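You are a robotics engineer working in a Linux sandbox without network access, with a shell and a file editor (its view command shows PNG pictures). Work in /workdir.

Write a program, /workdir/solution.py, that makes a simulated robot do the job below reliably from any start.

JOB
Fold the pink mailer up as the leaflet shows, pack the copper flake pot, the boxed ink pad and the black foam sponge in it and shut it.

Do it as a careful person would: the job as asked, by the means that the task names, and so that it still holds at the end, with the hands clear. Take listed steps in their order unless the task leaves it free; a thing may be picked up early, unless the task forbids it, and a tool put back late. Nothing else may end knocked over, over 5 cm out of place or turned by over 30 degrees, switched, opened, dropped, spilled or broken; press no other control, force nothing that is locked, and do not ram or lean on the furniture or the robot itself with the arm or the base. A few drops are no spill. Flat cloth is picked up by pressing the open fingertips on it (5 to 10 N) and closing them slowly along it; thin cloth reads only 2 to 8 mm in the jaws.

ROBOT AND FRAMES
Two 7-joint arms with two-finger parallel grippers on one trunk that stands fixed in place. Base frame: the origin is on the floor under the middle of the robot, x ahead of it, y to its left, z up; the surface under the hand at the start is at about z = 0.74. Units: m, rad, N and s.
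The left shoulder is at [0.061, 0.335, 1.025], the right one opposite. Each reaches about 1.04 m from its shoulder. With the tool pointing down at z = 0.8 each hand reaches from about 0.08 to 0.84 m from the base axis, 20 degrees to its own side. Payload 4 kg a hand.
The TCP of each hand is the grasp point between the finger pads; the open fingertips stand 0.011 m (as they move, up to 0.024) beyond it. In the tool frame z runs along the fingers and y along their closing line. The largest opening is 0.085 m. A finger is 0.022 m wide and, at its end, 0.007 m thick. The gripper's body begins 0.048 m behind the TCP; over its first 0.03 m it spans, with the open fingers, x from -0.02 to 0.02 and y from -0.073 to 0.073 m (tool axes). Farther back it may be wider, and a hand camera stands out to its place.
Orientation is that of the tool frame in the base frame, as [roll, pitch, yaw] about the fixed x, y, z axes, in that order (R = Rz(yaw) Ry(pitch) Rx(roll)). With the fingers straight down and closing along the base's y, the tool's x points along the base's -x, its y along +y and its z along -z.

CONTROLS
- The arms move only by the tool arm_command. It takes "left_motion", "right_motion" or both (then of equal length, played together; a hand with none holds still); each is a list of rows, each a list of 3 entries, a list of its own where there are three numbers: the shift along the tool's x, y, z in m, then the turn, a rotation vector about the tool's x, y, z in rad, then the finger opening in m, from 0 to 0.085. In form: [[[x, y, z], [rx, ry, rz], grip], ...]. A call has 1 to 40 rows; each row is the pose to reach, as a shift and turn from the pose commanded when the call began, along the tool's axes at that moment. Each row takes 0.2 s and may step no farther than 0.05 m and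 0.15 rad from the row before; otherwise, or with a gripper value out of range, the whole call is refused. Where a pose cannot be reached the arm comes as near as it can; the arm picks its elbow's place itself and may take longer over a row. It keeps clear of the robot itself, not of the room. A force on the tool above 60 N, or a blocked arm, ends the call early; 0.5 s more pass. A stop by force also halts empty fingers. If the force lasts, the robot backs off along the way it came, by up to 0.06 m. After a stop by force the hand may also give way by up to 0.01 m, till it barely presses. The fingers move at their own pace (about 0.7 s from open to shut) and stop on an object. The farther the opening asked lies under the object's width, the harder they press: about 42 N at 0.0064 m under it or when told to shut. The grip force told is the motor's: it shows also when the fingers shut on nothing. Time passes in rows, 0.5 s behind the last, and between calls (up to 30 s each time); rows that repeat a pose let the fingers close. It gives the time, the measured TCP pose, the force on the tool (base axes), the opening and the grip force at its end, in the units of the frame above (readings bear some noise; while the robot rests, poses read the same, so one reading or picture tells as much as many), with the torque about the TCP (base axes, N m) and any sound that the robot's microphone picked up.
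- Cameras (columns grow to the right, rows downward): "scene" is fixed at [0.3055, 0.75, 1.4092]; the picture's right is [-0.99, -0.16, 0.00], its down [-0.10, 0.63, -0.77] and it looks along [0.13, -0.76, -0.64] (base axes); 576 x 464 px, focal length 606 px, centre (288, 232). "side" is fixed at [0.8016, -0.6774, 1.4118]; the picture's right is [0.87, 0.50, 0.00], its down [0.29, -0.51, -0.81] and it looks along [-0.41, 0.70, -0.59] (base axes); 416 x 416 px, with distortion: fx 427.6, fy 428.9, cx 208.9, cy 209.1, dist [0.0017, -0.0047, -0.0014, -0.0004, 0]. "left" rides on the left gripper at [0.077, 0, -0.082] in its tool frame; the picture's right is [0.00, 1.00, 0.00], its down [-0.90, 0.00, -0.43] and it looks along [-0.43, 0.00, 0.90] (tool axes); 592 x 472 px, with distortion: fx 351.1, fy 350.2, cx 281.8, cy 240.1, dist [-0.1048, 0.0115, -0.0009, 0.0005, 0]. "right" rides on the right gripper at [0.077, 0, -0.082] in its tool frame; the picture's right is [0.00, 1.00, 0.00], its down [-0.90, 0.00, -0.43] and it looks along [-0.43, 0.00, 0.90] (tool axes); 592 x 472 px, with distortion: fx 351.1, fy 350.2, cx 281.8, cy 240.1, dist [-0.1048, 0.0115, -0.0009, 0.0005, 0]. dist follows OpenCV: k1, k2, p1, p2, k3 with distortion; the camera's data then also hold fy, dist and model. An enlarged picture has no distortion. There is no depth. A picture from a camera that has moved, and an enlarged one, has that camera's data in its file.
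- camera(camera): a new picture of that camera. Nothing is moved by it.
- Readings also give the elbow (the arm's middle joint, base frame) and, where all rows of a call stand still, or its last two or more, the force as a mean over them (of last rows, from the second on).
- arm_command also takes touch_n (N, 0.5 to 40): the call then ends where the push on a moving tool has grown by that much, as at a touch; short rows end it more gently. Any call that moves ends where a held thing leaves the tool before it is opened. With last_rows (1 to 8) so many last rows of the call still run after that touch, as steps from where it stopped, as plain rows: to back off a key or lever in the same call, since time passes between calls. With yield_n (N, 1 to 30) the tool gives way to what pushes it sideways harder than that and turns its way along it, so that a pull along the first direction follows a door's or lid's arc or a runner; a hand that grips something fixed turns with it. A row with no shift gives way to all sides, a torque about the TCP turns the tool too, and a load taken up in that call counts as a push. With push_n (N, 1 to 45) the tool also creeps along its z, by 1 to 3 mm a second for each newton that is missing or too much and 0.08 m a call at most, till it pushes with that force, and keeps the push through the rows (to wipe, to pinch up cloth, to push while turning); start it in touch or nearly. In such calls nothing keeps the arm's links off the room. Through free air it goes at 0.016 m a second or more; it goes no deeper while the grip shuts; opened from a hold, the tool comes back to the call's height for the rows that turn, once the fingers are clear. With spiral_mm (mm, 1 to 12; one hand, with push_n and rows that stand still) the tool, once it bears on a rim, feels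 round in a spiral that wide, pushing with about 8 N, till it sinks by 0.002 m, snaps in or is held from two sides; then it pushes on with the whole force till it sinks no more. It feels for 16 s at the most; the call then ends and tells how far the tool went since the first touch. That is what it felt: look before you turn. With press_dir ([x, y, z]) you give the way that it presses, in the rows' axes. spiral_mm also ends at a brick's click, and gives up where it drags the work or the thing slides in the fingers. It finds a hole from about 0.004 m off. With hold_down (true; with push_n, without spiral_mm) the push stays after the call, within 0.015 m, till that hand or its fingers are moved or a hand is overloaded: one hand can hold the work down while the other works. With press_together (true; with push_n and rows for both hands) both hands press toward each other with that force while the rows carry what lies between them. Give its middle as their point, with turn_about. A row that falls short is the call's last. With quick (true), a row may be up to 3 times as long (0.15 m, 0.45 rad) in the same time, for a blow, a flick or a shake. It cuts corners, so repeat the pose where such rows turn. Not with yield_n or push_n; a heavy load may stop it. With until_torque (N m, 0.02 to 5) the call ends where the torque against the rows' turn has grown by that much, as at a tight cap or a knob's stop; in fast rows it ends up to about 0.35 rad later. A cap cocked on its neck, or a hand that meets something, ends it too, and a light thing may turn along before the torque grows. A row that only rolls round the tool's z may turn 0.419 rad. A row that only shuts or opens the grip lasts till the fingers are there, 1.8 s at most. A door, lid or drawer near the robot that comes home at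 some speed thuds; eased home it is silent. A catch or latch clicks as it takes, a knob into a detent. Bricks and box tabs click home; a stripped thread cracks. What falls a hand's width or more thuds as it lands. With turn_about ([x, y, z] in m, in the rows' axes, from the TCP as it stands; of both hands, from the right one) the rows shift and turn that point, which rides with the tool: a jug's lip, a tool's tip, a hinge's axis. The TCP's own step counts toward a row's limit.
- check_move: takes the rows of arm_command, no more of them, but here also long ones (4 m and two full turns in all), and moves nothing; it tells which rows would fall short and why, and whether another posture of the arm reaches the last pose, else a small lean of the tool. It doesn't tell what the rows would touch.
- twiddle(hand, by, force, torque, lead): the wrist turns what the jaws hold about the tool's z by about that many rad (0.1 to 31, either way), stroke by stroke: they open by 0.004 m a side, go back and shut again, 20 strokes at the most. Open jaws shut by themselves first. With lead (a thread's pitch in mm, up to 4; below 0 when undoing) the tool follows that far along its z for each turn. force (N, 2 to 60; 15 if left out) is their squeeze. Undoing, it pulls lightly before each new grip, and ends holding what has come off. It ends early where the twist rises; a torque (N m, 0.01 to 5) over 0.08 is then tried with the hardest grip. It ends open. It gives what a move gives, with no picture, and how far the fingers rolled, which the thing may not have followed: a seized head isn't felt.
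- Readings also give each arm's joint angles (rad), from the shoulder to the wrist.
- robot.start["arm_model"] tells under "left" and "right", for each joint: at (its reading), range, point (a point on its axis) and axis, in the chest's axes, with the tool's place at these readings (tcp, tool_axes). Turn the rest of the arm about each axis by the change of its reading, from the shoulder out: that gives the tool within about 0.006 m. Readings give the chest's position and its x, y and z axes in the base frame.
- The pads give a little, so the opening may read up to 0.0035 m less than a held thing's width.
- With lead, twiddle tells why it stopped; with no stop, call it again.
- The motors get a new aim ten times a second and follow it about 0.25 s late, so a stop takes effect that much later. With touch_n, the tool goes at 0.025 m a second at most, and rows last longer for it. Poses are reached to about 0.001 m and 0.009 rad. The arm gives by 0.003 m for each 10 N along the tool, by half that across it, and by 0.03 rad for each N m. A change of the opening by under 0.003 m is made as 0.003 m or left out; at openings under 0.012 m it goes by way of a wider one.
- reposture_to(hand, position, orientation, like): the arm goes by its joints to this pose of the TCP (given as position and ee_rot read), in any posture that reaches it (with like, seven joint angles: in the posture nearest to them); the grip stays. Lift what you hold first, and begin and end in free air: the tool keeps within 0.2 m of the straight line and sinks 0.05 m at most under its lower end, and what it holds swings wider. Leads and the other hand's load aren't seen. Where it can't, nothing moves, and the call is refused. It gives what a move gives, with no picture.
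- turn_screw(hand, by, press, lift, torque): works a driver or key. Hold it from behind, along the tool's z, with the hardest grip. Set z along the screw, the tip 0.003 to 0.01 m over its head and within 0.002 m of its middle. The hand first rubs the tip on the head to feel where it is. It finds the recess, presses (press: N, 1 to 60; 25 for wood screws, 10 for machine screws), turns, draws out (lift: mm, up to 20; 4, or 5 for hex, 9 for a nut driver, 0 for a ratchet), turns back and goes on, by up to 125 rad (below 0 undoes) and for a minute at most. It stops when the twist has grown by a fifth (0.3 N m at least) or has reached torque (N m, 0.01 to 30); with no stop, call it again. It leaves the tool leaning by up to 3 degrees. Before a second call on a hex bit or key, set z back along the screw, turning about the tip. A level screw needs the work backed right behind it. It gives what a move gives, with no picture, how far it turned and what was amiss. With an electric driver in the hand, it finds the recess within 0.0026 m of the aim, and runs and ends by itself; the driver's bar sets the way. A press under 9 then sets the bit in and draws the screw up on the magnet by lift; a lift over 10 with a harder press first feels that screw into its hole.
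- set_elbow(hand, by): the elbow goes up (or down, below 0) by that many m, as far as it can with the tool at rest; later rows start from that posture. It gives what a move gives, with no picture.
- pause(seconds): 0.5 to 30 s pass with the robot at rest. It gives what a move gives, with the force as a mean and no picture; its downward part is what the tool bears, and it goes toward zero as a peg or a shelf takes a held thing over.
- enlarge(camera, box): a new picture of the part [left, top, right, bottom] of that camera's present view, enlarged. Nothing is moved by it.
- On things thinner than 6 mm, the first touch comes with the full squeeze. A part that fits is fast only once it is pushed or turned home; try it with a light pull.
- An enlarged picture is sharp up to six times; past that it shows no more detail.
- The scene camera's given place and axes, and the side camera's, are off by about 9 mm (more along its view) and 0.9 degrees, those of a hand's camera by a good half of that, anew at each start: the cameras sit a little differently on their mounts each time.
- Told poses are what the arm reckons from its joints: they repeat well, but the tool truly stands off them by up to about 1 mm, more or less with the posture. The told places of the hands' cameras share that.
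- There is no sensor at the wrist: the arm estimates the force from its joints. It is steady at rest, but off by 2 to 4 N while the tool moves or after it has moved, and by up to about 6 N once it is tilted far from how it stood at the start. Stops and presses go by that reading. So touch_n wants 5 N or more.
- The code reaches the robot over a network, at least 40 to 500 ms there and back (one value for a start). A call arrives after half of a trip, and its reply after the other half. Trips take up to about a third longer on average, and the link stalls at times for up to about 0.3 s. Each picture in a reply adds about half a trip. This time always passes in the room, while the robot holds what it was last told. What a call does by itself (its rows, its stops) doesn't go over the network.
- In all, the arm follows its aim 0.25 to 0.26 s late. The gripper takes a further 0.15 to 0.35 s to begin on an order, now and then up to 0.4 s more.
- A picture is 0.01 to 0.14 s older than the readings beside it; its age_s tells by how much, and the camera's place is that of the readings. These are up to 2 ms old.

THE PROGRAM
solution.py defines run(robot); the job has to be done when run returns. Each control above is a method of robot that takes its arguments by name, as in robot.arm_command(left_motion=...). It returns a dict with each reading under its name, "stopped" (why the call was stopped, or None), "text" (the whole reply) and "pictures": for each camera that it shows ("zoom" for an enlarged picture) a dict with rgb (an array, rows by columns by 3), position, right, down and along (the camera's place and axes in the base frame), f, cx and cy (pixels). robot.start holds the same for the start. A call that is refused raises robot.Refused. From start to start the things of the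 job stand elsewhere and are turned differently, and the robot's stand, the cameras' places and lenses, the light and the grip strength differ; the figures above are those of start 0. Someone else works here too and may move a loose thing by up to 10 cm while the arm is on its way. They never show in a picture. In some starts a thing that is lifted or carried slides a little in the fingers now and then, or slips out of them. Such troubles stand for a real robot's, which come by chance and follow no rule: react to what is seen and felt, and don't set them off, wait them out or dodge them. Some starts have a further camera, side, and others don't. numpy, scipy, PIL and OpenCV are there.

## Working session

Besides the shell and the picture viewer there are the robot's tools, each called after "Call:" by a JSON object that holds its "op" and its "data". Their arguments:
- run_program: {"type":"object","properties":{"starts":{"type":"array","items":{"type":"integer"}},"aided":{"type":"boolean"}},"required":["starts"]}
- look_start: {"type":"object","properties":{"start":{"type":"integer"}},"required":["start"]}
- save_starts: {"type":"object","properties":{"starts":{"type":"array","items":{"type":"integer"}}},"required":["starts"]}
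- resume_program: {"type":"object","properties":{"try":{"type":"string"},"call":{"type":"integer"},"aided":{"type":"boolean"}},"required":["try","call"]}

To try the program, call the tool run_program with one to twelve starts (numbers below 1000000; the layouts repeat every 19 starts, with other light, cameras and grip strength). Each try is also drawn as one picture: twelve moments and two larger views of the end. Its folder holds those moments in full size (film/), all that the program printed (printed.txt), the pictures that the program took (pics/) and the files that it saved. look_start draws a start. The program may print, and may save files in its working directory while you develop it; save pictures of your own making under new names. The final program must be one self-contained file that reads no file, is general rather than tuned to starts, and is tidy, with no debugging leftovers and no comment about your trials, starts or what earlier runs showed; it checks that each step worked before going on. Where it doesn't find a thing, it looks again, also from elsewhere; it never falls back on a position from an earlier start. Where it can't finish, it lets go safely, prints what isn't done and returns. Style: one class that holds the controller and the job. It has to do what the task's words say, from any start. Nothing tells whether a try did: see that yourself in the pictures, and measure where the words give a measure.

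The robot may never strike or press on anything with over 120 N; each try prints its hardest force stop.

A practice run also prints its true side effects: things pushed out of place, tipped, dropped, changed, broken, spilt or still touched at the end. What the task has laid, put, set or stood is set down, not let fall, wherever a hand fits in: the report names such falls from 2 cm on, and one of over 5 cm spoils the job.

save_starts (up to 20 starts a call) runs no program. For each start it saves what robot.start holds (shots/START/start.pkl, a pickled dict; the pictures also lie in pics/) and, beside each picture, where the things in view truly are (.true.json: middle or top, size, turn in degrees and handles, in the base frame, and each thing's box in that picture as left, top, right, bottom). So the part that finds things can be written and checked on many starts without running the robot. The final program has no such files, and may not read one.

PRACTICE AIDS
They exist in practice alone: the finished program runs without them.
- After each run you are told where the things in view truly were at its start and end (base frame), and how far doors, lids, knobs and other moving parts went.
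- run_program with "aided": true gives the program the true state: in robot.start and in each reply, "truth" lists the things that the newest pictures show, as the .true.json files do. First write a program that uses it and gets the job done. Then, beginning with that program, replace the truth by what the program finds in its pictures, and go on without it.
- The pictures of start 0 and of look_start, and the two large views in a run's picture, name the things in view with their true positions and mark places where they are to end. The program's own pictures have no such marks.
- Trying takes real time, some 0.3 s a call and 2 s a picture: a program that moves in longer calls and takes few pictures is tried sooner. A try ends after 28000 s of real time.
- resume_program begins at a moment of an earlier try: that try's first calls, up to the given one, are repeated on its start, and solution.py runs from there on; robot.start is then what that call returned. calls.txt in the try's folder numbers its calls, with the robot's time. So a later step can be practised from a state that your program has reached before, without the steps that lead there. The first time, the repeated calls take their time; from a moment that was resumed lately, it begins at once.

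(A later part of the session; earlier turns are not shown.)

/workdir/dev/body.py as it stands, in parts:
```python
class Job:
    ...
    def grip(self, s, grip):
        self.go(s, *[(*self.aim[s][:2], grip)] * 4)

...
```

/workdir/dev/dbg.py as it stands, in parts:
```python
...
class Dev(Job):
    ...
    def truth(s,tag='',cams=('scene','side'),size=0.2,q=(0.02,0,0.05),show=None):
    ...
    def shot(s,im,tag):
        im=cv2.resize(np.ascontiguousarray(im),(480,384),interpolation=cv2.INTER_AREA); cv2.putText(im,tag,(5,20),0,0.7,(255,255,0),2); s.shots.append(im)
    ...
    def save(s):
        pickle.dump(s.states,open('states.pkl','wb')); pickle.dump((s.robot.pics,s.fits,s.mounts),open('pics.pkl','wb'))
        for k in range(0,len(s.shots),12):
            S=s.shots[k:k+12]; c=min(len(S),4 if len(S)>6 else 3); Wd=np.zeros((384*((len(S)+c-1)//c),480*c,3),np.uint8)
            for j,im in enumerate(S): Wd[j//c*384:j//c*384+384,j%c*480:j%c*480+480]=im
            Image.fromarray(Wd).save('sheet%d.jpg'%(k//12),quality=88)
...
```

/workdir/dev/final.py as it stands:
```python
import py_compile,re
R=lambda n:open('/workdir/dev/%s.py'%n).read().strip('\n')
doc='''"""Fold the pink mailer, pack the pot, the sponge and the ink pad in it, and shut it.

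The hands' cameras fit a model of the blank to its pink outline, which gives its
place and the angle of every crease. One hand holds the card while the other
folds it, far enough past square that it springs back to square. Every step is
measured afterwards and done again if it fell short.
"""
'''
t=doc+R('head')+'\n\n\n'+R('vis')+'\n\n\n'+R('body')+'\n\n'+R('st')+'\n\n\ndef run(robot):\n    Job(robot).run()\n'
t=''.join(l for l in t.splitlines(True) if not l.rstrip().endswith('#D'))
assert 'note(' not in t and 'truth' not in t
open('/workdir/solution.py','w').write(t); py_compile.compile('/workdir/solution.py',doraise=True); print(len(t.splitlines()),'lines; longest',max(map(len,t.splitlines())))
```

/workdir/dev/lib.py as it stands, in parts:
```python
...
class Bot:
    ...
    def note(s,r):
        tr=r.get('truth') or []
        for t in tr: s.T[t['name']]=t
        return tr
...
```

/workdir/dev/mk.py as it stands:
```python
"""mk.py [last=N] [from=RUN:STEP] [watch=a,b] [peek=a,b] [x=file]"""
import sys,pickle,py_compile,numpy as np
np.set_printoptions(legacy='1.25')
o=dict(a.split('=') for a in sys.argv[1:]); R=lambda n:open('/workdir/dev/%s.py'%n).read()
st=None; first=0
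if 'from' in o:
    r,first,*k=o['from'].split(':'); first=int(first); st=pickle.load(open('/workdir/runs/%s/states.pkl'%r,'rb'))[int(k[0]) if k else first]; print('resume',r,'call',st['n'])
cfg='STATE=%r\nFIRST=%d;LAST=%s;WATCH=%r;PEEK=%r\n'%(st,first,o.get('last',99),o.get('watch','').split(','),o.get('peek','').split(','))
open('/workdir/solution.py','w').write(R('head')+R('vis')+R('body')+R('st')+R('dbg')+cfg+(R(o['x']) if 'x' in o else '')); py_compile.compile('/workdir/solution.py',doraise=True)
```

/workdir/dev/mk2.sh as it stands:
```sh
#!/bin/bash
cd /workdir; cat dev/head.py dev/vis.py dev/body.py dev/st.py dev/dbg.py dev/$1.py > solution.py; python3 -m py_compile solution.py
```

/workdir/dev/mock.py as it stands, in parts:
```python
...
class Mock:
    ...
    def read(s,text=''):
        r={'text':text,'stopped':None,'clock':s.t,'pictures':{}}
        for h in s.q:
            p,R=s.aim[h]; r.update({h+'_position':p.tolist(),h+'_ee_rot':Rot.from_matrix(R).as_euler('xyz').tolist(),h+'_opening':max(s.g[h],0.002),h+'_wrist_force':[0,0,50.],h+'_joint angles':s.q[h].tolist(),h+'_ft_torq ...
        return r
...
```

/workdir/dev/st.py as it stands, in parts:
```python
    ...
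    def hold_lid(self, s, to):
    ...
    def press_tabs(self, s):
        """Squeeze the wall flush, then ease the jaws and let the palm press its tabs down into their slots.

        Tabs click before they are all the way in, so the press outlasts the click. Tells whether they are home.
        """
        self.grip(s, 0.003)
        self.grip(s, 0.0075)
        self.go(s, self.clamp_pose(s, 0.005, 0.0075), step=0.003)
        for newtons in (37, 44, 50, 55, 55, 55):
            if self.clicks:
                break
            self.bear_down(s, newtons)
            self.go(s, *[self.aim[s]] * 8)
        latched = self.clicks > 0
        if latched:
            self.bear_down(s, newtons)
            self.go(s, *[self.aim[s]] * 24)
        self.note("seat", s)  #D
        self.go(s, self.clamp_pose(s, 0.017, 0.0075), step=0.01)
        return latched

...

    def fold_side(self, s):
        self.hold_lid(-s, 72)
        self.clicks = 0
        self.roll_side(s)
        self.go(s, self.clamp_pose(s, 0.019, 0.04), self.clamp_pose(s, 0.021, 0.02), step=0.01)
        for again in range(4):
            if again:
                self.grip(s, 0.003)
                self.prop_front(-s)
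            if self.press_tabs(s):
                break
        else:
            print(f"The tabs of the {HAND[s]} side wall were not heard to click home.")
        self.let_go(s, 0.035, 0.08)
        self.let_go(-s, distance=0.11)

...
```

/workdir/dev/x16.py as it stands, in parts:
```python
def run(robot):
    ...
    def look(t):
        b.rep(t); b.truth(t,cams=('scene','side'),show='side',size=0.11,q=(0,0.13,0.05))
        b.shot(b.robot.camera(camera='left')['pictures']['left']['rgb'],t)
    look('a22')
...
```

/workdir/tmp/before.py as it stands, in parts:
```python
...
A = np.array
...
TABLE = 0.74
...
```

```bash
cd /workdir && python3 - <<'E'
p='dev/st.py'; t=open(p).read()
old='''    def fold_side(self, s):
        self.hold_lid(-s, 72)
'''
new='''    def fold_side(self, s):
        """Roll a side wall over its ears. The first one locks the back wall: leaning the lid then tips the box."""
        self.hold_lid(-s, 87 if self.folds["outer", -s] > 45 else 72)
'''
assert old in t; t=t.replace(old,new)
old='''        self.grip(s, 0.003)
        self.grip(s, 0.0075)
'''
new='''        self.grip(s, 0.003)
        self.note("squeezed", s)  #D
        self.grip(s, 0.0075)
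'''
assert old in t; t=t.replace(old,new)
open(p,'w').write(t)
E
cat runs/085_start82114/printed.txt; ls runs/085_start82114/pics | grep png | head -50 | tr '\n' ' '; sed -n 60,175p runs/085_start82114/calls.txt | awk '{printf "%s:%s:%s ",$1,$2,substr($4,1,3); for(i=5;i<=NF;i++) printf "%s ",$i}'
```

```text
While trying to raise the front wall: stopped in row 15 (right hand): the force on the tool passed its limit at 60 N (the readings are from after the stop); the commanded pose is now the measured one
While trying to raise the back wall: the fingers did not close on the card
The mailer is folded, packed and shut.
000_left.png 000_right.png 000_scene.png 000_side.png 005_left.png 006_right.png 009_left.png 010_right.png 014_left.png 017_left.png 019_left.png 023_right.png 026_right.png 028_right.png 035_right.png 038_left.png 042_right.png 046_left.png 050_left.png 063_left.png 066_right.png 070_right.png 083_right.png 085_right.png 089_right.png 101_right.png 103_left.png 104_right.png 143_left.png 144_right.png 168_left.png 169_right.png 182_left.png 183_right.png 201_left.png 202_right.png 223_left.png 224_right.png 253_left.png 254_right.png 268_left.png 269_right.png 283_left.png 284_right.png 300_left.png 301_right.png 316_left.png 317_right.png 351_left.png 352_right.png 60:117.4:arm 61:119.2:arm 62:121.3:arm 63:122.7:arm 64:124.8:arm 65:125.2:cam 66:127.9:arm 67:128.3:cam 68:128.9:che 69:132.8:arm 70:133.2:cam 71:134.7:arm 72:137.0:arm 73:139.4:arm 74:142.8:arm 75:144.1:arm 76:145.9:arm 77:148.0:arm 78:149.6:arm 79:153.5:arm 80:153.8:cam 81:158.0:arm 82:158.3:cam 83:158.8:cam 84:162.5:arm 85:163.9:rep 86:165.7:rep 87:166.1:che 88:166.5:che 89:166.8:che 90:167.2:che 91:167.5:che 92:167.8:che 93:168.2:che 94:168.5:che 95:168.9:che 96:169.2:che 97:169.6:che 98:169.9:che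 99:170.3:che 100:176.3:arm 101:177.7:arm 102:179.0:arm 103:180.0:arm 104:181.1:arm 105:184.5:arm 106:186.9:arm 107:190.6:arm 108:193.6:arm 109:195.0:arm 110:196.6:arm 111:198.1:arm 112:200.9:arm 113:206.9:arm 114:208.0:rep 115:209.3:rep 116:212.2:arm 117:212.5:cam 118:213.0:cam 119:217.0:arm 120:218.1:rep 121:219.1:rep 122:219.4:che 123:219.8:che 124:220.2:che 125:220.5:che 126:220.8:che 127:226.1:arm 128:227.6:arm 129:228.9:arm 130:229.9:arm 131:230.9:arm 132:234.9:arm 133:239.3:arm 134:242.4:arm 135:244.0:arm 136:245.8:arm 137:247.4:arm 138:254.1:arm 139:254.5:cam 140:255.0:cam 141:257.9:arm 142:260.9:rep 143:262.2:rep 144:262.6:che 145:266.8:arm 146:269.1:arm 147:273.3:arm 148:275.8:arm 149:277.0:arm 150:281.9:arm 151:282.2:cam 152:282.7:cam 153:285.5:arm 154:286.6:rep 155:287.9:rep 156:288.3:che 157:293.3:arm 158:294.7:arm 159:295.9:arm 160:297.0:arm 161:298.0:arm 162:302.4:arm 163:306.0:arm 164:309.4:arm 165:311.2:arm 166:313.3:arm 167:319.7:arm 168:320.1:cam 169:320.6:cam 170:323.4:arm 171:324.6:rep 172:327.3:rep 173:330.8:arm 174:333.2:arm 175:338.3:arm 
```

View /workdir/runs/085_start82114/film.png

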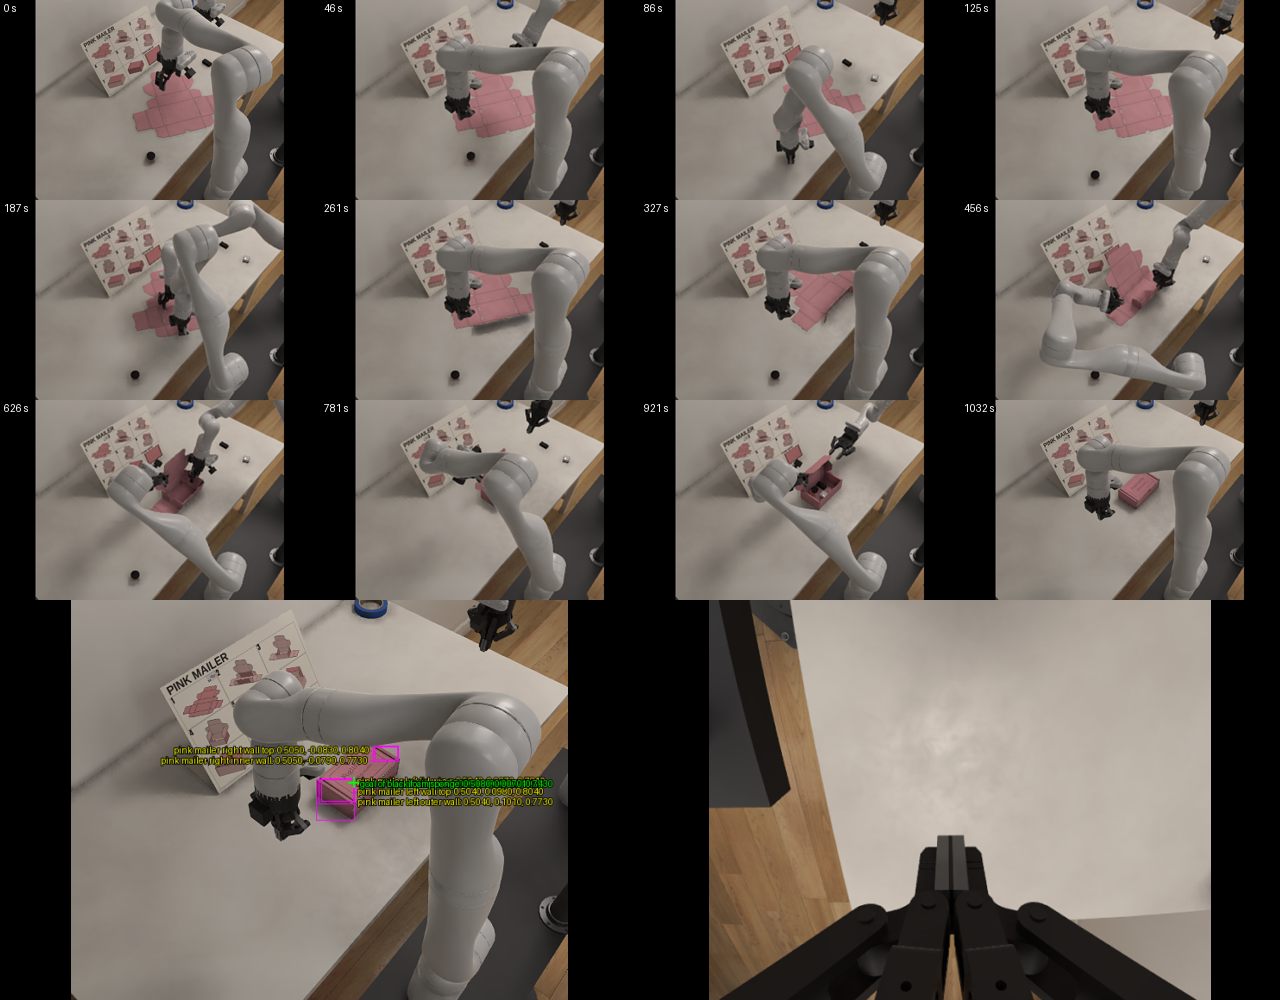

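```bash
cd /workdir && cat > dev/x18.py <<'E'
def run(robot):
    print(robot.start['text'][:900])
    b=Dev(robot,0); b.origin=A([0.53,0.05,TABLE]); b.heading=0.0
    b.truth('now',cams=('scene',),show='scene',size=0.2,q=(0,0,0.08))
    b.truth('now',cams=('side',),show='side',size=0.2,q=(0,0,0.08))
    b.save()
E
python3 dev/mk.py x=x18
```

```text
(no output)
```

Call:
{"op": "resume_program", "data": {"try": "085_start82114", "call": 106, "aided": true}}

```text
start 82114: the program ran to its end; ended at 189 s after 4 calls; force stops 0; side effects: order box is still touched; order box front is still touched; picture: runs/092_start82114/film.png
truly, at the start (base frame, m): pink mailer middle [0.426, 0.098, 0.741], turned -123.0 degrees; copper flake pot middle [0.367, 0.374, 0.756], turned -133.0 degrees; pink mailer inside top [0.429, 0.096, 0.743], turned -123.0 degrees; boxed ink pad middle [0.336, -0.259, 0.751], turned -161.0 degrees; black foam sponge middle [0.513, -0.256, 0.749]; pink mailer right lid wing middle [0.516, -0.085, 0.741], turned to 0.0 degrees (shut 90.0, open 0.0); pink mailer right back ear middle [0.436, -0.045, 0.741], turned to 0.0 degrees (shut 90.0, open 0.0); pink mailer tuck flap middle [0.642, -0.041, 0.741], turned to -0.0 degrees (shut 90.0, open 0.0); pink mailer lid middle [0.573, 0.004, 0.741], turned to -0.0 degrees (shut 90.0, open 0.0); pink mailer left front ear middle [0.415, 0.242, 0.741], turned to -0.0 degrees (shut 90.0, open 0.0); pink mailer left outer wall middle [0.494, 0.203, 0.741], turned to -0.0 degrees (shut 90.0, open 0.0); pink mailer front wall middle [0.352, 0.146, 0.741], turned to 0.0 degrees (shut 90.0, open 0.0); pink mailer back wall middle [0.5, 0.05, 0.741], turned to -0.0 degrees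 (shut 90.0, open 0.0); pink mailer left wall top middle [0.513, 0.233, 0.741], turned to 0.0 degrees (shut 90.0, open 0.0); pink mailer right wall top middle [0.339, -0.036, 0.741], turned to 0.0 degrees (shut 90.0, open 0.0); pink mailer right inner wall middle [0.321, -0.065, 0.741], turned to 0.0 degrees (shut 90.0, open 0.0)
truly, at the end (base frame, m): pink mailer middle [0.429, 0.098, 0.741], turned -123.0 degrees; copper flake pot middle [0.359, 0.479, 0.756], turned -133.0 degrees; pink mailer inside top [0.432, 0.096, 0.743], turned -123.0 degrees; boxed ink pad middle [0.36, -0.423, 0.751], turned -156.0 degrees; black foam sponge middle [0.52, -0.44, 0.749]; pink mailer front wall middle [0.355, 0.146, 0.741], turned to -0.0 degrees (shut 90.0, open 0.0); pink mailer back wall middle [0.503, 0.05, 0.742], turned to 0.0 degrees (shut 90.0, open 0.0); pink mailer left front ear middle [0.419, 0.242, 0.742], turned to 0.0 degrees (shut 90.0, open 0.0); pink mailer left back ear middle [0.564, 0.148, 0.742], turned to 0.0 degrees (shut 90.0, open 0.0); pink mailer left outer wall middle [0.497, 0.203, 0.742], turned to 0.1 degrees (shut 90.0, open 0.0); pink mailer lid middle [0.575, 0.003, 0.742], turned to -0.0 degrees (shut 90.0, open 0.0); pink mailer right back ear middle [0.439, -0.045, 0.742], turned to 0.2 degrees (shut 90.0, open 0.0); pink mailer left wall top middle [0.516, 0.232, 0.742], turned to -0.0 degrees (shut 90.0, open 0.0); pink mailer right outer wall middle [0.361, -0.006, 0.742], turned to 0.1 degrees (shut 90.0, open 0.0); pink mailer right front ear middle [0.294, 0.049, 0.742], turned to 0.0 degrees (shut 90.0, open 0.0); pink mailer left lid wing middle [0.633, 0.091, 0.742], turned to 0.0 degrees (shut 90.0, open 0.0)
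truly, parts that move: pink mailer right lid wing turns from 90 (shut) to 0 (open) degrees: 0 at the start, 0 to 0 on the way, 0 at the end; pink mailer right back ear turns from 90 (shut) to 0 (open) degrees: 0 at the start, 0 to 0.2 on the way, 0.2 at the end; pink mailer tuck flap turns from 90 (shut) to 0 (open) degrees: -0 at the start, -0 to -0 on the way, -0 at the end; pink mailer lid turns from 90 (shut) to 0 (open) degrees: -0 at the start, -0 to -0 on the way, -0 at the end; pink mailer left front ear turns from 90 (shut) to 0 (open) degrees: -0 at the start, -0 to -0 on the way, 0 at the end; pink mailer left outer wall turns from 90 (shut) to 0 (open) degrees: -0 at the start, -0 to 0.1 on the way, 0.1 at the end; pink mailer front wall turns from 90 (shut) to 0 (open) degrees: 0 at the start, 0 to 0 on the way, -0 at the end; pink mailer back wall turns from 90 (shut) to 0 (open) degrees: -0 at the start, -0 to -0 on the way, 0 at the end
clock: 186.9
left_position: [0.3445, 0.1942, 0.7639]
left_ee_rot: [3.066, 0.002, -2.143]
left_wrist_force: [-11.5, 8.6, 10.8]
left_ft_torque: [0.05, 0.45, 0.02]
left_opening: 0.0
left_grip_force: 17.5
left_joint angles: [0.309, 0.62, -0.192, 2.208, 0.302, 0.415, 1.391]
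left_elbow: [0.294, 0.2611, 1.3679]
right_position: [0.4658, 0.0969, 0.7553]
right_ee_rot: [3.136, 0.265, -0.571]
right_wrist_force: [-2.8, -4.4, 35.9]
right_ft_torque: [-1.0, 0.39, 0.22]
right_opening: 0.0864
right_grip_force: 0.6
right_joint angles: [0.689, 1.028, 0.024, 1.189, -0.316, 1.04, -1.07]
right_elbow: [0.3421, -0.1051, 1.2419]
left joints allow a turn about the tool's z of: [2.618, -5.934]
chest position: [-0.0009, -0.0002, 1.0247]
chest axes: [[1.0, 0.0, 0.001], [0.0, 1.0, 0.0001], [-0.001, -0.0001, 1.0]]
  #2 now  ('[-101 48 1]', -33, 0)
  #4 now  ('[-101 48 1]', -33, 0)
```

Call:
{"op": "resume_program", "data": {"try": "085_start82114", "call": 107, "aided": true}}

```text
start 82114: the program ran to its end; ended at 193 s after 4 calls; force stops 1, the hardest at 60 N; side effects: order box is still touched; picture: runs/093_start82114/film.png
truly, at the start (base frame, m): pink mailer middle [0.426, 0.098, 0.741], turned -123.0 degrees; copper flake pot middle [0.367, 0.374, 0.756], turned -133.0 degrees; pink mailer inside top [0.429, 0.096, 0.743], turned -123.0 degrees; boxed ink pad middle [0.336, -0.259, 0.751], turned -161.0 degrees; black foam sponge middle [0.513, -0.256, 0.749]; pink mailer right lid wing middle [0.516, -0.085, 0.741], turned to 0.0 degrees (shut 90.0, open 0.0); pink mailer right back ear middle [0.436, -0.045, 0.741], turned to 0.0 degrees (shut 90.0, open 0.0); pink mailer tuck flap middle [0.642, -0.041, 0.741], turned to -0.0 degrees (shut 90.0, open 0.0); pink mailer lid middle [0.573, 0.004, 0.741], turned to -0.0 degrees (shut 90.0, open 0.0); pink mailer left front ear middle [0.415, 0.242, 0.741], turned to -0.0 degrees (shut 90.0, open 0.0); pink mailer left outer wall middle [0.494, 0.203, 0.741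], turned to -0.0 degrees (shut 90.0, open 0.0); pink mailer front wall middle [0.352, 0.146, 0.741], turned to 0.0 degrees (shut 90.0, open 0.0); pink mailer back wall middle [0.5, 0.05, 0.741], turned to -0.0 degrees (shut 90.0, open 0.0); pink mailer left wall top middle [0.513, 0.233, 0.741], turned to 0.0 degrees (shut 90.0, open 0.0); pink mailer right wall top middle [0.339, -0.036, 0.741], turned to 0.0 degrees (shut 90.0, open 0.0); pink mailer right inner wall middle [0.321, -0.065, 0.741], turned to 0.0 degrees (shut 90.0, open 0.0)
truly, at the end (base frame, m): pink mailer middle [0.432, 0.097, 0.741], turned -123.0 degrees; copper flake pot middle [0.359, 0.479, 0.756], turned -133.0 degrees; pink mailer inside top [0.436, 0.095, 0.743], turned -123.0 degrees; boxed ink pad middle [0.36, -0.423, 0.751], turned -156.0 degrees; black foam sponge middle [0.52, -0.44, 0.749]; pink mailer back wall middle [0.506, 0.048, 0.742], turned to 0.0 degrees (shut 90.0, open 0.0); pink mailer front wall middle [0.359, 0.145, 0.745], turned to 6.7 degrees (shut 90.0, open 0.0); pink mailer left front ear middle [0.423, 0.24, 0.745], turned to 0.0 degrees (shut 90.0, open 0.0); pink mailer left outer wall middle [0.501, 0.201, 0.742], turned to 0.1 degrees (shut 90.0, open 0.0); pink mailer left back ear middle [0.568, 0.146, 0.742], turned to 0.1 degrees (shut 90.0, open 0.0); pink mailer left wall top middle [0.52, 0.231, 0.742], turned to -0.0 degrees (shut 90.0, open 0.0); pink mailer lid middle [0.578, 0.001, 0.742], turned to -0.0 degrees (shut 90.0, open 0.0); pink mailer right outer wall middle [0.364, -0.008, 0.742], turned to 0.1 degrees (shut 90.0, open 0.0); pink mailer right front ear middle [0.297, 0.048, 0.745], turned to 0.0 degrees (shut 90.0, open 0.0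); pink mailer left lid wing middle [0.636, 0.089, 0.742], turned to 0.0 degrees (shut 90.0, open 0.0); pink mailer left inner wall middle [0.539, 0.259, 0.742], turned to -0.0 degrees (shut 90.0, open 0.0)
truly, parts that move: pink mailer right lid wing turns from 90 (shut) to 0 (open) degrees: 0 at the start, 0 to 0 on the way, 0 at the end; pink mailer right back ear turns from 90 (shut) to 0 (open) degrees: 0 at the start, 0 to 0 on the way, 0 at the end; pink mailer tuck flap turns from 90 (shut) to 0 (open) degrees: -0 at the start, -0 to -0 on the way, -0 at the end; pink mailer lid turns from 90 (shut) to 0 (open) degrees: -0 at the start, -0 to -0 on the way, -0 at the end; pink mailer left front ear turns from 90 (shut) to 0 (open) degrees: -0 at the start, -0 to -0 on the way, 0 at the end; pink mailer left outer wall turns from 90 (shut) to 0 (open) degrees: -0 at the start, -0 to 0.1 on the way, 0.1 at the end; pink mailer front wall turns from 90 (shut) to 0 (open) degrees: 0 at the start, 0 to 6.7 on the way, 6.7 at the end; pink mailer back wall turns from 90 (shut) to 0 (open) degrees: -0 at the start, -0 to -0 on the way, 0 at the end
clock: 190.6
left_position: [0.353, 0.19, 0.7915]
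left_ee_rot: [3.058, 0.007, -2.14]
left_wrist_force: [1.4, -0.4, 0.2]
left_ft_torque: [-0.05, 0.27, -0.04]
left_opening: 0.0
left_grip_force: 17.7
left_joint angles: [0.281, 0.562, -0.237, 2.154, 0.272, 0.539, 1.412]
left_elbow: [0.276, 0.2741, 1.3819]
right_position: [0.4675, 0.0968, 0.7561]
right_ee_rot: [3.131, 0.263, -0.58]
right_wrist_force: [2.6, 0.0, 3.8]
right_ft_torque: [0.05, 0.31, 0.02]
right_opening: 0.0861
right_grip_force: 0.2
right_joint angles: [0.691, 1.028, 0.028, 1.182, -0.314, 1.049, -1.08]
right_elbow: [0.3411, -0.1041, 1.2419]
left joints allow a turn about the tool's z of: [2.618, -5.934]
chest position: [-0.0001, 0.0002, 1.0246]
chest axes: [[1.0, 0.0, 0.0001], [0.0, 1.0, 0.0], [-0.0001, 0.0, 1.0]]
stops so far: 1, the hardest at 60 N
stopped in row 15 (right hand): the force on the tool passed its limit at 60 N (t
  #2 now F=7 ('[-98 47 1]', -33, 0)
  #4 now F=7 ('[-98 47 1]', -33, 0)
```

```bash
cd /workdir && python3 dev/final.py
```

```text
1203 lines; longest 120
```

View /workdir/runs/093_start82114/sheet0.jpg

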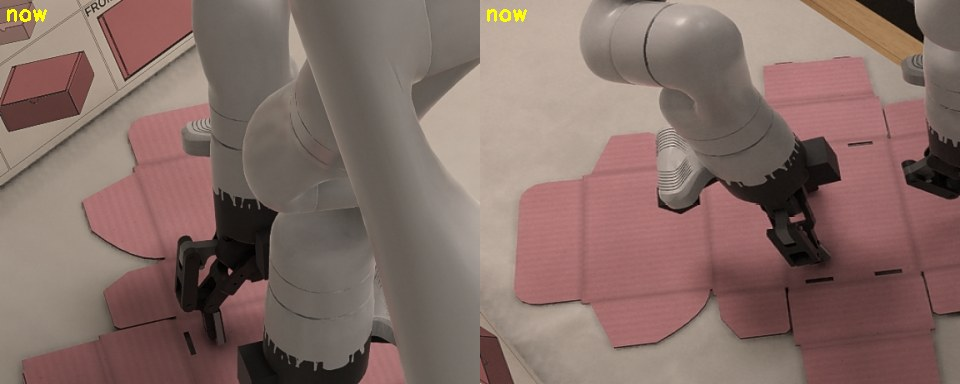

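```bash
cd /workdir && for r in 82113 82114; do echo; echo $r; sed -n 150,225p runs/085_start$r/calls.txt | awk '{printf "%s:%s:%s ",$1,$2,substr($4,1,3)}'; done; echo; grep -l "did not close on the card" runs/0{73,74,76,77,84,85}_*/printed.txt | xargs grep -H "did not close"
```

```text
82113
150:295.1:arm 151:295.9:arm 152:300.1:arm 153:303.5:arm 154:306.6:arm 155:308.2:arm 156:310.1:arm 157:316.3:arm 158:316.4:cam 159:316.6:cam 160:319.1:arm 161:321.6:rep 162:322.6:rep 163:326.0:arm 164:328.6:arm 165:333.6:arm 166:335.5:arm 167:337.7:arm 168:339.6:arm 169:340.6:arm 170:342.5:arm 171:343.7:arm 172:346.4:arm 173:352.2:arm 174:354.1:rep 175:355.2:rep 176:357.8:arm 177:357.9:cam 178:358.2:cam 179:361.1:arm 180:362.0:rep 181:362.8:rep 182:366.2:arm 183:368.2:arm 184:373.1:arm 185:374.9:arm 186:377.2:arm 187:379.2:arm 188:380.9:arm 189:382.6:arm 190:384.3:arm 191:386.3:arm 192:387.5:arm 193:390.7:arm 194:392.8:arm 195:394.0:arm 196:396.9:arm 197:399.9:arm 198:402.0:arm 199:403.0:arm 200:406.9:arm 201:407.9:rep 202:410.1:rep 203:412.6:arm 204:412.7:cam 205:413.0:cam 206:415.5:arm 207:416.4:rep 208:417.2:rep 209:420.4:arm 210:422.9:arm 211:423.7:arm 212:427.2:arm 213:431.9:arm 214:434.0:arm 215:436.1:arm 216:437.3:arm 217:444.1:arm 218:444.2:cam 219:444.5:cam 220:447.0:arm 221:449.5:rep 222:450.5:rep 223:453.7:arm 224:455.9:arm 225:456.9:arm 
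82114
150:281.9:arm 151:282.2:cam 152:282.7:cam 153:285.5:arm 154:286.6:rep 155:287.9:rep 156:288.3:che 157:293.3:arm 158:294.7:arm 159:295.9:arm 160:297.0:arm 161:298.0:arm 162:302.4:arm 163:306.0:arm 164:309.4:arm 165:311.2:arm 166:313.3:arm 167:319.7:arm 168:320.1:cam 169:320.6:cam 170:323.4:arm 171:324.6:rep 172:327.3:rep 173:330.8:arm 174:333.2:arm 175:338.3:arm 176:341.1:arm 177:343.5:arm 178:345.6:arm 179:346.8:arm 180:348.9:arm 181:350.3:arm 182:353.9:arm 183:359.9:arm 184:362.0:rep 185:363.4:rep 186:366.8:arm 187:367.2:cam 188:367.7:cam 189:371.7:arm 190:372.7:rep 191:373.9:rep 192:377.4:arm 193:379.9:arm 194:385.7:arm 195:387.8:arm 196:391.0:arm 197:393.0:arm 198:394.9:arm 199:396.7:arm 200:398.6:arm 201:401.2:arm 202:402.5:arm 203:406.4:arm 204:409.3:arm 205:411.0:arm 206:414.0:arm 207:417.2:arm 208:419.5:arm 209:420.7:arm 210:424.7:arm 211:426.6:rep 212:429.0:rep 213:431.8:arm 214:432.1:cam 215:432.6:cam 216:435.8:arm 217:436.9:rep 218:438.7:rep 219:441.9:arm 220:444.3:arm 221:445.3:arm 222:449.0:arm 223:453.8:arm 224:456.1:arm 225:458.3:arm 
runs/085_start82113/printed.txt:While trying to raise the back wall: the fingers did not close on the card
runs/085_start82114/printed.txt:While trying to raise the back wall: the fingers did not close on the card
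```

```bash
cd /workdir && cat > dev/x19.py <<'E'
def run(robot):
    b=Dev(robot,0); b.origin=A([0.46,0.0,TABLE]); b.heading=0.0
    b.rep('now')
    b.truth('now',cams=('scene',),show='scene',size=0.13,q=(0.08,-0.06,0.06))
    b.truth('now',cams=('side','right'),show='side',size=0.13,q=(0.08,-0.06,0.06))
    b.shot(b.robot.camera(camera='right')['pictures']['right']['rgb'],'right')
    b.save()
E
python3 dev/mk.py x=x19
```

```text
(no output)
```

Call:
{"op": "resume_program", "data": {"try": "085_start82113", "call": 167, "aided": true}}

```text
start 82113: the program ran to its end; ended at 339 s after 6 calls; force stops 0; side effects: order box front is still touched; picture: runs/094_start82113/film.png
truly, at the start (base frame, m): pink mailer middle [0.566, 0.035, 0.741], turned -29.0 degrees; copper flake pot middle [0.468, 0.332, 0.756], turned -164.0 degrees; pink mailer inside top [0.568, 0.039, 0.743], turned -29.0 degrees; boxed ink pad middle [0.493, -0.274, 0.751], turned -66.0 degrees; black foam sponge middle [0.595, -0.34, 0.749]; pink mailer left back ear middle [0.508, 0.167, 0.741], turned to 0.0 degrees (shut 90.0, open 0.0); pink mailer left lid wing middle [0.56, 0.239, 0.741], turned to 0.0 degrees (shut 90.0, open 0.0); pink mailer left outer wall middle [0.457, 0.097, 0.741], turned to -0.0 degrees (shut 90.0, open 0.0); pink mailer left wall top middle [0.427, 0.114, 0.741], turned to 0.0 degrees (shut 90.0, open 0.0); pink mailer back wall middle [0.609, 0.112, 0.741], turned to -0.0 degrees (shut 90.0, open 0.0); pink mailer left inner wall middle [0.397, 0.131, 0.741], turned to 0.0 degrees (shut 90.0, open 0.0); pink mailer lid middle [0.652, 0.187, 0.741], turned to -0.0 degrees (shut 90.0, open 0.0); pink mailer left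 front ear middle [0.423, 0.017, 0.741], turned to -0.0 degrees (shut 90.0, open 0.0); pink mailer tuck flap middle [0.692, 0.259, 0.741], turned to -0.0 degrees (shut 90.0, open 0.0); pink mailer front wall middle [0.523, -0.041, 0.741], turned to 0.0 degrees (shut 90.0, open 0.0); pink mailer right back ear middle [0.709, 0.054, 0.741], turned to 0.0 degrees (shut 90.0, open 0.0)
truly, at the end (base frame, m): pink mailer middle [0.458, 0.011, 0.749], turned -90.0 degrees; copper flake pot middle [0.459, 0.44, 0.756], turned -163.0 degrees; pink mailer inside top [0.462, 0.011, 0.75], turned -90.0 degrees; boxed ink pad middle [0.48, -0.441, 0.751], turned -66.0 degrees; black foam sponge middle [0.601, -0.441, 0.749]; pink mailer front wall middle [0.4, 0.012, 0.782], turned to 85.4 degrees (shut 90.0, open 0.0); pink mailer right back ear middle [0.545, -0.104, 0.751], turned to 0.3 degrees (shut 90.0, open 0.0); pink mailer left front ear middle [0.389, 0.124, 0.776], turned to -26.7 degrees (shut 90.0, open 0.0); pink mailer right lid wing middle [0.634, -0.093, 0.749], turned to 0.2 degrees (shut 90.0, open 0.0); pink mailer left outer wall middle [0.457, 0.136, 0.744], turned to 0.7 degrees (shut 90.0, open 0.0); pink mailer right outer wall middle [0.459, -0.114, 0.754], turned to 0.0 degrees (shut 90.0, open 0.0); pink mailer back wall middle [0.546, 0.011, 0.746], turned to 1.0 degrees (shut 90.0, open 0.0); pink mailer right wall top middle [0.459, -0.149, 0.755], turned to 0.4 degrees (shut 90.0, open 0.0); pink mailer lid middle [0.633, 0.012, 0.745], turned to 0.6 degrees (shut 90.0, open 0.0); pink mailer left wall top middle [0.457, 0.171, 0.744], turned to 0.9 degrees (shut 90.0, open 0.0); pink mailer right inner wall middle [0.459, -0.183, 0.757],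 turned to 0.4 degrees (shut 90.0, open 0.0)
truly, parts that move: pink mailer left back ear turns from 90 (shut) to 0 (open) degrees: 0 at the start, 0 to 1.2 on the way, 1.2 at the end; pink mailer left lid wing turns from 90 (shut) to 0 (open) degrees: 0 at the start, 0 to 0.1 on the way, 0.1 at the end; pink mailer left outer wall turns from 90 (shut) to 0 (open) degrees: -0 at the start, -0 to 0.7 on the way, 0.7 at the end; pink mailer left wall top turns from 90 (shut) to 0 (open) degrees: 0 at the start, 0 to 0.9 on the way, 0.9 at the end; pink mailer back wall turns from 90 (shut) to 0 (open) degrees: -0 at the start, -0 to 1 on the way, 1 at the end; pink mailer left inner wall turns from 90 (shut) to 0 (open) degrees: 0 at the start, 0 to 0.6 on the way, 0.6 at the end; pink mailer lid turns from 90 (shut) to 0 (open) degrees: -0 at the start, -0.1 to 0.6 on the way, 0.6 at the end; pink mailer left front ear turns from 90 (shut) to 0 (open) degrees: -0 at the start, -34.5 to 0.1 on the way, -26.7 at the end
   now #0 l[-61 51 59] e[0 0 0] F[2 2 -0] g3.2 r[97 -74 68] e[0 0 0] F[-0 0 0] g0.0
  #2 now F=85 Lfe=-27 ('[-2 11 9]', 0, 3)
  #5 now F=85 Lfe=-27 ('[-2 11 9]', 0, 3)
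```

Call:
{"op": "resume_program", "data": {"try": "085_start82114", "call": 177, "aided": true}}

```text
start 82114: the program ran to its end; ended at 346 s after 6 calls; force stops 1, the hardest at 60 N; side effects: order box front is still touched; order box back is still touched; order box right back ear is still touched; picture: runs/095_start82114/film.png
truly, at the start (base frame, m): pink mailer middle [0.426, 0.098, 0.741], turned -123.0 degrees; copper flake pot middle [0.367, 0.374, 0.756], turned -133.0 degrees; pink mailer inside top [0.429, 0.096, 0.743], turned -123.0 degrees; boxed ink pad middle [0.336, -0.259, 0.751], turned -161.0 degrees; black foam sponge middle [0.513, -0.256, 0.749]; pink mailer right lid wing middle [0.516, -0.085, 0.741], turned to 0.0 degrees (shut 90.0, open 0.0); pink mailer right back ear middle [0.436, -0.045, 0.741], turned to 0.0 degrees (shut 90.0, open 0.0); pink mailer tuck flap middle [0.642, -0.041, 0.741], turned to -0.0 degrees (shut 90.0, open 0.0); pink mailer lid middle [0.573, 0.004, 0.741], turned to -0.0 degrees (shut 90.0, open 0.0); pink mailer left front ear middle [0.415, 0.242, 0.741], turned to -0.0 degrees (shut 90.0, open 0.0); pink mailer left outer wall middle [0.494, 0.203, 0.741], turned to -0.0 degrees (shut 90.0, open 0.0); pink mailer front wall middle [0.352, 0.146, 0.741], turned to 0.0 degrees (shut 90.0, open 0.0); pink mailer back wall middle [0.5, 0.05, 0.741], turned to -0.0 degrees (shut 90.0, open 0.0); pink mailer left wall top middle [0.513, 0.233, 0.741], turned to 0.0 degrees (shut 90.0, open 0.0); pink mailer right wall top middle [0.339, -0.036, 0.741], turned to 0.0 degrees (shut 90.0, open 0.0); pink mailer right inner wall middle [0.321, -0.065, 0.741], turned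 to 0.0 degrees (shut 90.0, open 0.0)
truly, at the end (base frame, m): pink mailer middle [0.447, 0.007, 0.784], turned -90.0 degrees; copper flake pot middle [0.359, 0.479, 0.756], turned -133.0 degrees; pink mailer inside top [0.451, 0.008, 0.785], turned -90.0 degrees; boxed ink pad middle [0.36, -0.423, 0.751], turned -156.0 degrees; black foam sponge middle [0.52, -0.44, 0.749]; pink mailer right back ear middle [0.534, -0.103, 0.818], turned to 0.2 degrees (shut 90.0, open 0.0); pink mailer front wall middle [0.39, 0.017, 0.814], turned to 88.0 degrees (shut 90.0, open 0.0); pink mailer right lid wing middle [0.622, -0.094, 0.815], turned to 0.0 degrees (shut 90.0, open 0.0); pink mailer left front ear middle [0.377, 0.122, 0.78], turned to -31.9 degrees (shut 90.0, open 0.0); pink mailer back wall middle [0.535, 0.007, 0.784], turned to -0.0 degrees (shut 90.0, open 0.0); pink mailer right outer wall middle [0.447, -0.112, 0.821], turned to 0.2 degrees (shut 90.0, open 0.0); pink mailer left outer wall middle [0.447, 0.128, 0.751], turned to 7.0 degrees (shut 90.0, open 0.0); pink mailer lid middle [0.622, 0.007, 0.784], turned to 0.0 degrees (shut 90.0, open 0.0); pink mailer right wall top middle [0.447, -0.146, 0.831], turned to 0.0 degrees (shut 90.0, open 0.0); pink mailer left wall top middle [0.447, 0.162, 0.745], turned to 3.7 degrees (shut 90.0, open 0.0); pink mailer right inner wall middle [0.447, -0.178, 0.841], turned to -0.0 degrees (shut 90.0, open 0.0)
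truly, parts that move: pink mailer right lid wing turns from 90 (shut) to 0 (open) degrees: 0 at the start, 0 to 0 on the way, 0 at the end; pink mailer right back ear turns from 90 (shut) to 0 (open) degrees: 0 at the start, 0 to 0.2 on the way, 0.2 at the end; pink mailer tuck flap turns from 90 (shut) to 0 (open) degrees: -0 at the start, -0 to -0 on the way, -0 at the end; pink mailer lid turns from 90 (shut) to 0 (open) degrees: -0 at the start, -0.1 to -0 on the way, 0 at the end; pink mailer left front ear turns from 90 (shut) to 0 (open) degrees: -0 at the start, -35 to -0 on the way, -31.9 at the end; pink mailer left outer wall turns from 90 (shut) to 0 (open) degrees: -0 at the start, -0 to 7.5 on the way, 7 at the end; pink mailer front wall turns from 90 (shut) to 0 (open) degrees: 0 at the start, 0 to 150.4 on the way, 88 at the end; pink mailer back wall turns from 90 (shut) to 0 (open) degrees: -0 at the start, -0 to 0.5 on the way, -0 at the end
   now #0 l[-71 55 59] e[0 0 0] F[1 -1 0] g2.9 r[86 -70 68] e[0 0 0] F[2 3 -0] g2.9
  #2 now F=88 Lfe=-32 Li=3 Lo=7 Lt=4 Rfe=-32 ('[-13 7 44]', 0, 17)
  #5 now F=88 Lfe=-32 Li=3 Lo=7 Lt=4 Rfe=-32 ('[-13 7 44]', 0, 17)
```

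```bash
cd /workdir && python3 dev/final.py; python3 - <<'E'
from PIL import Image
ims=[Image.open(p+'/sheet0.jpg') for p in ('runs/094_start82113','runs/095_start82114')]
W=Image.new('RGB',(ims[0].width,sum(i.height for i in ims)))
y=0
for i in ims: W.paste(i,(0,y)); y+=i.height
W.save('tmp/h_pinch.png')
E
```

```text
1203 lines; longest 120
```

View /workdir/tmp/h_pinch.png

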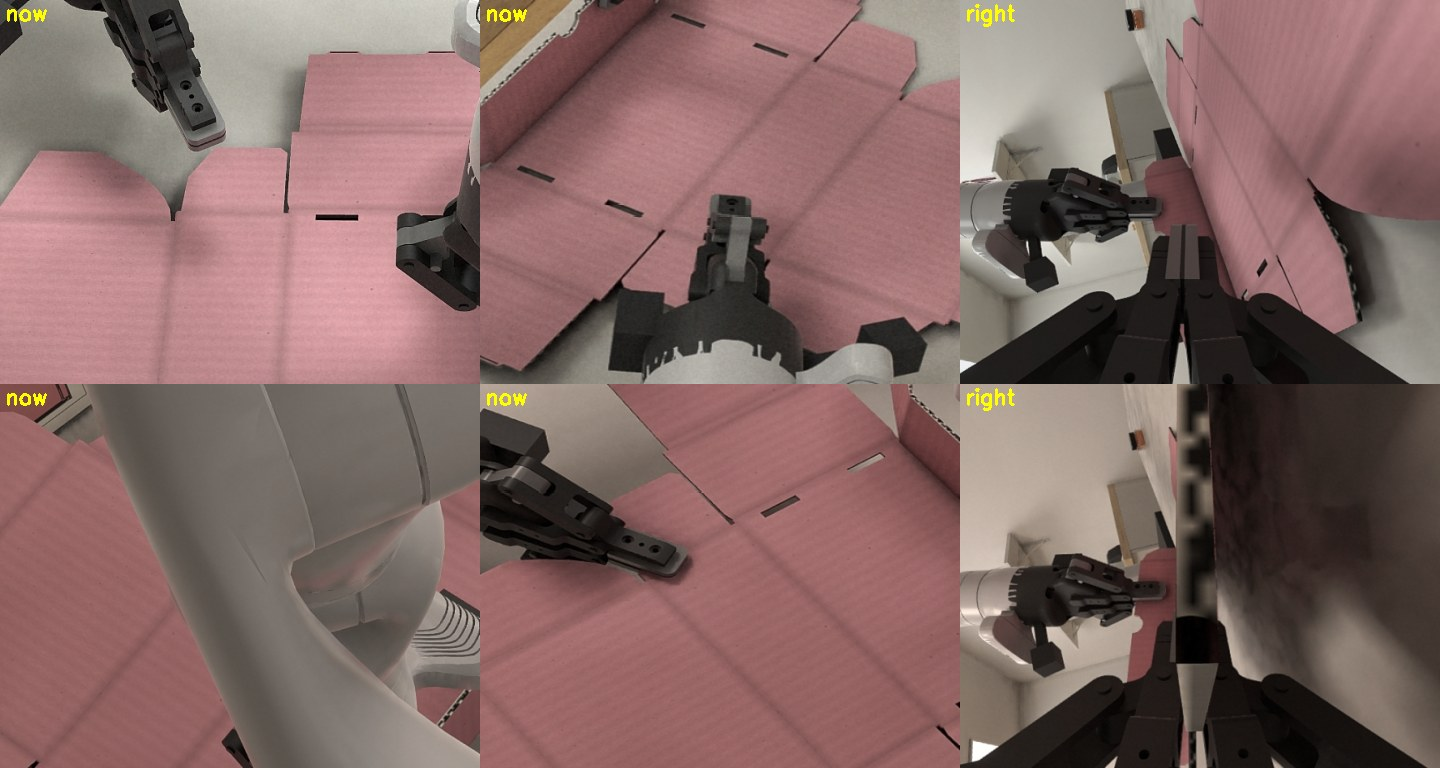

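```bash
cd /workdir && python3 dev/mk.py last=11 peek=side88
```

```text
(no output)
```

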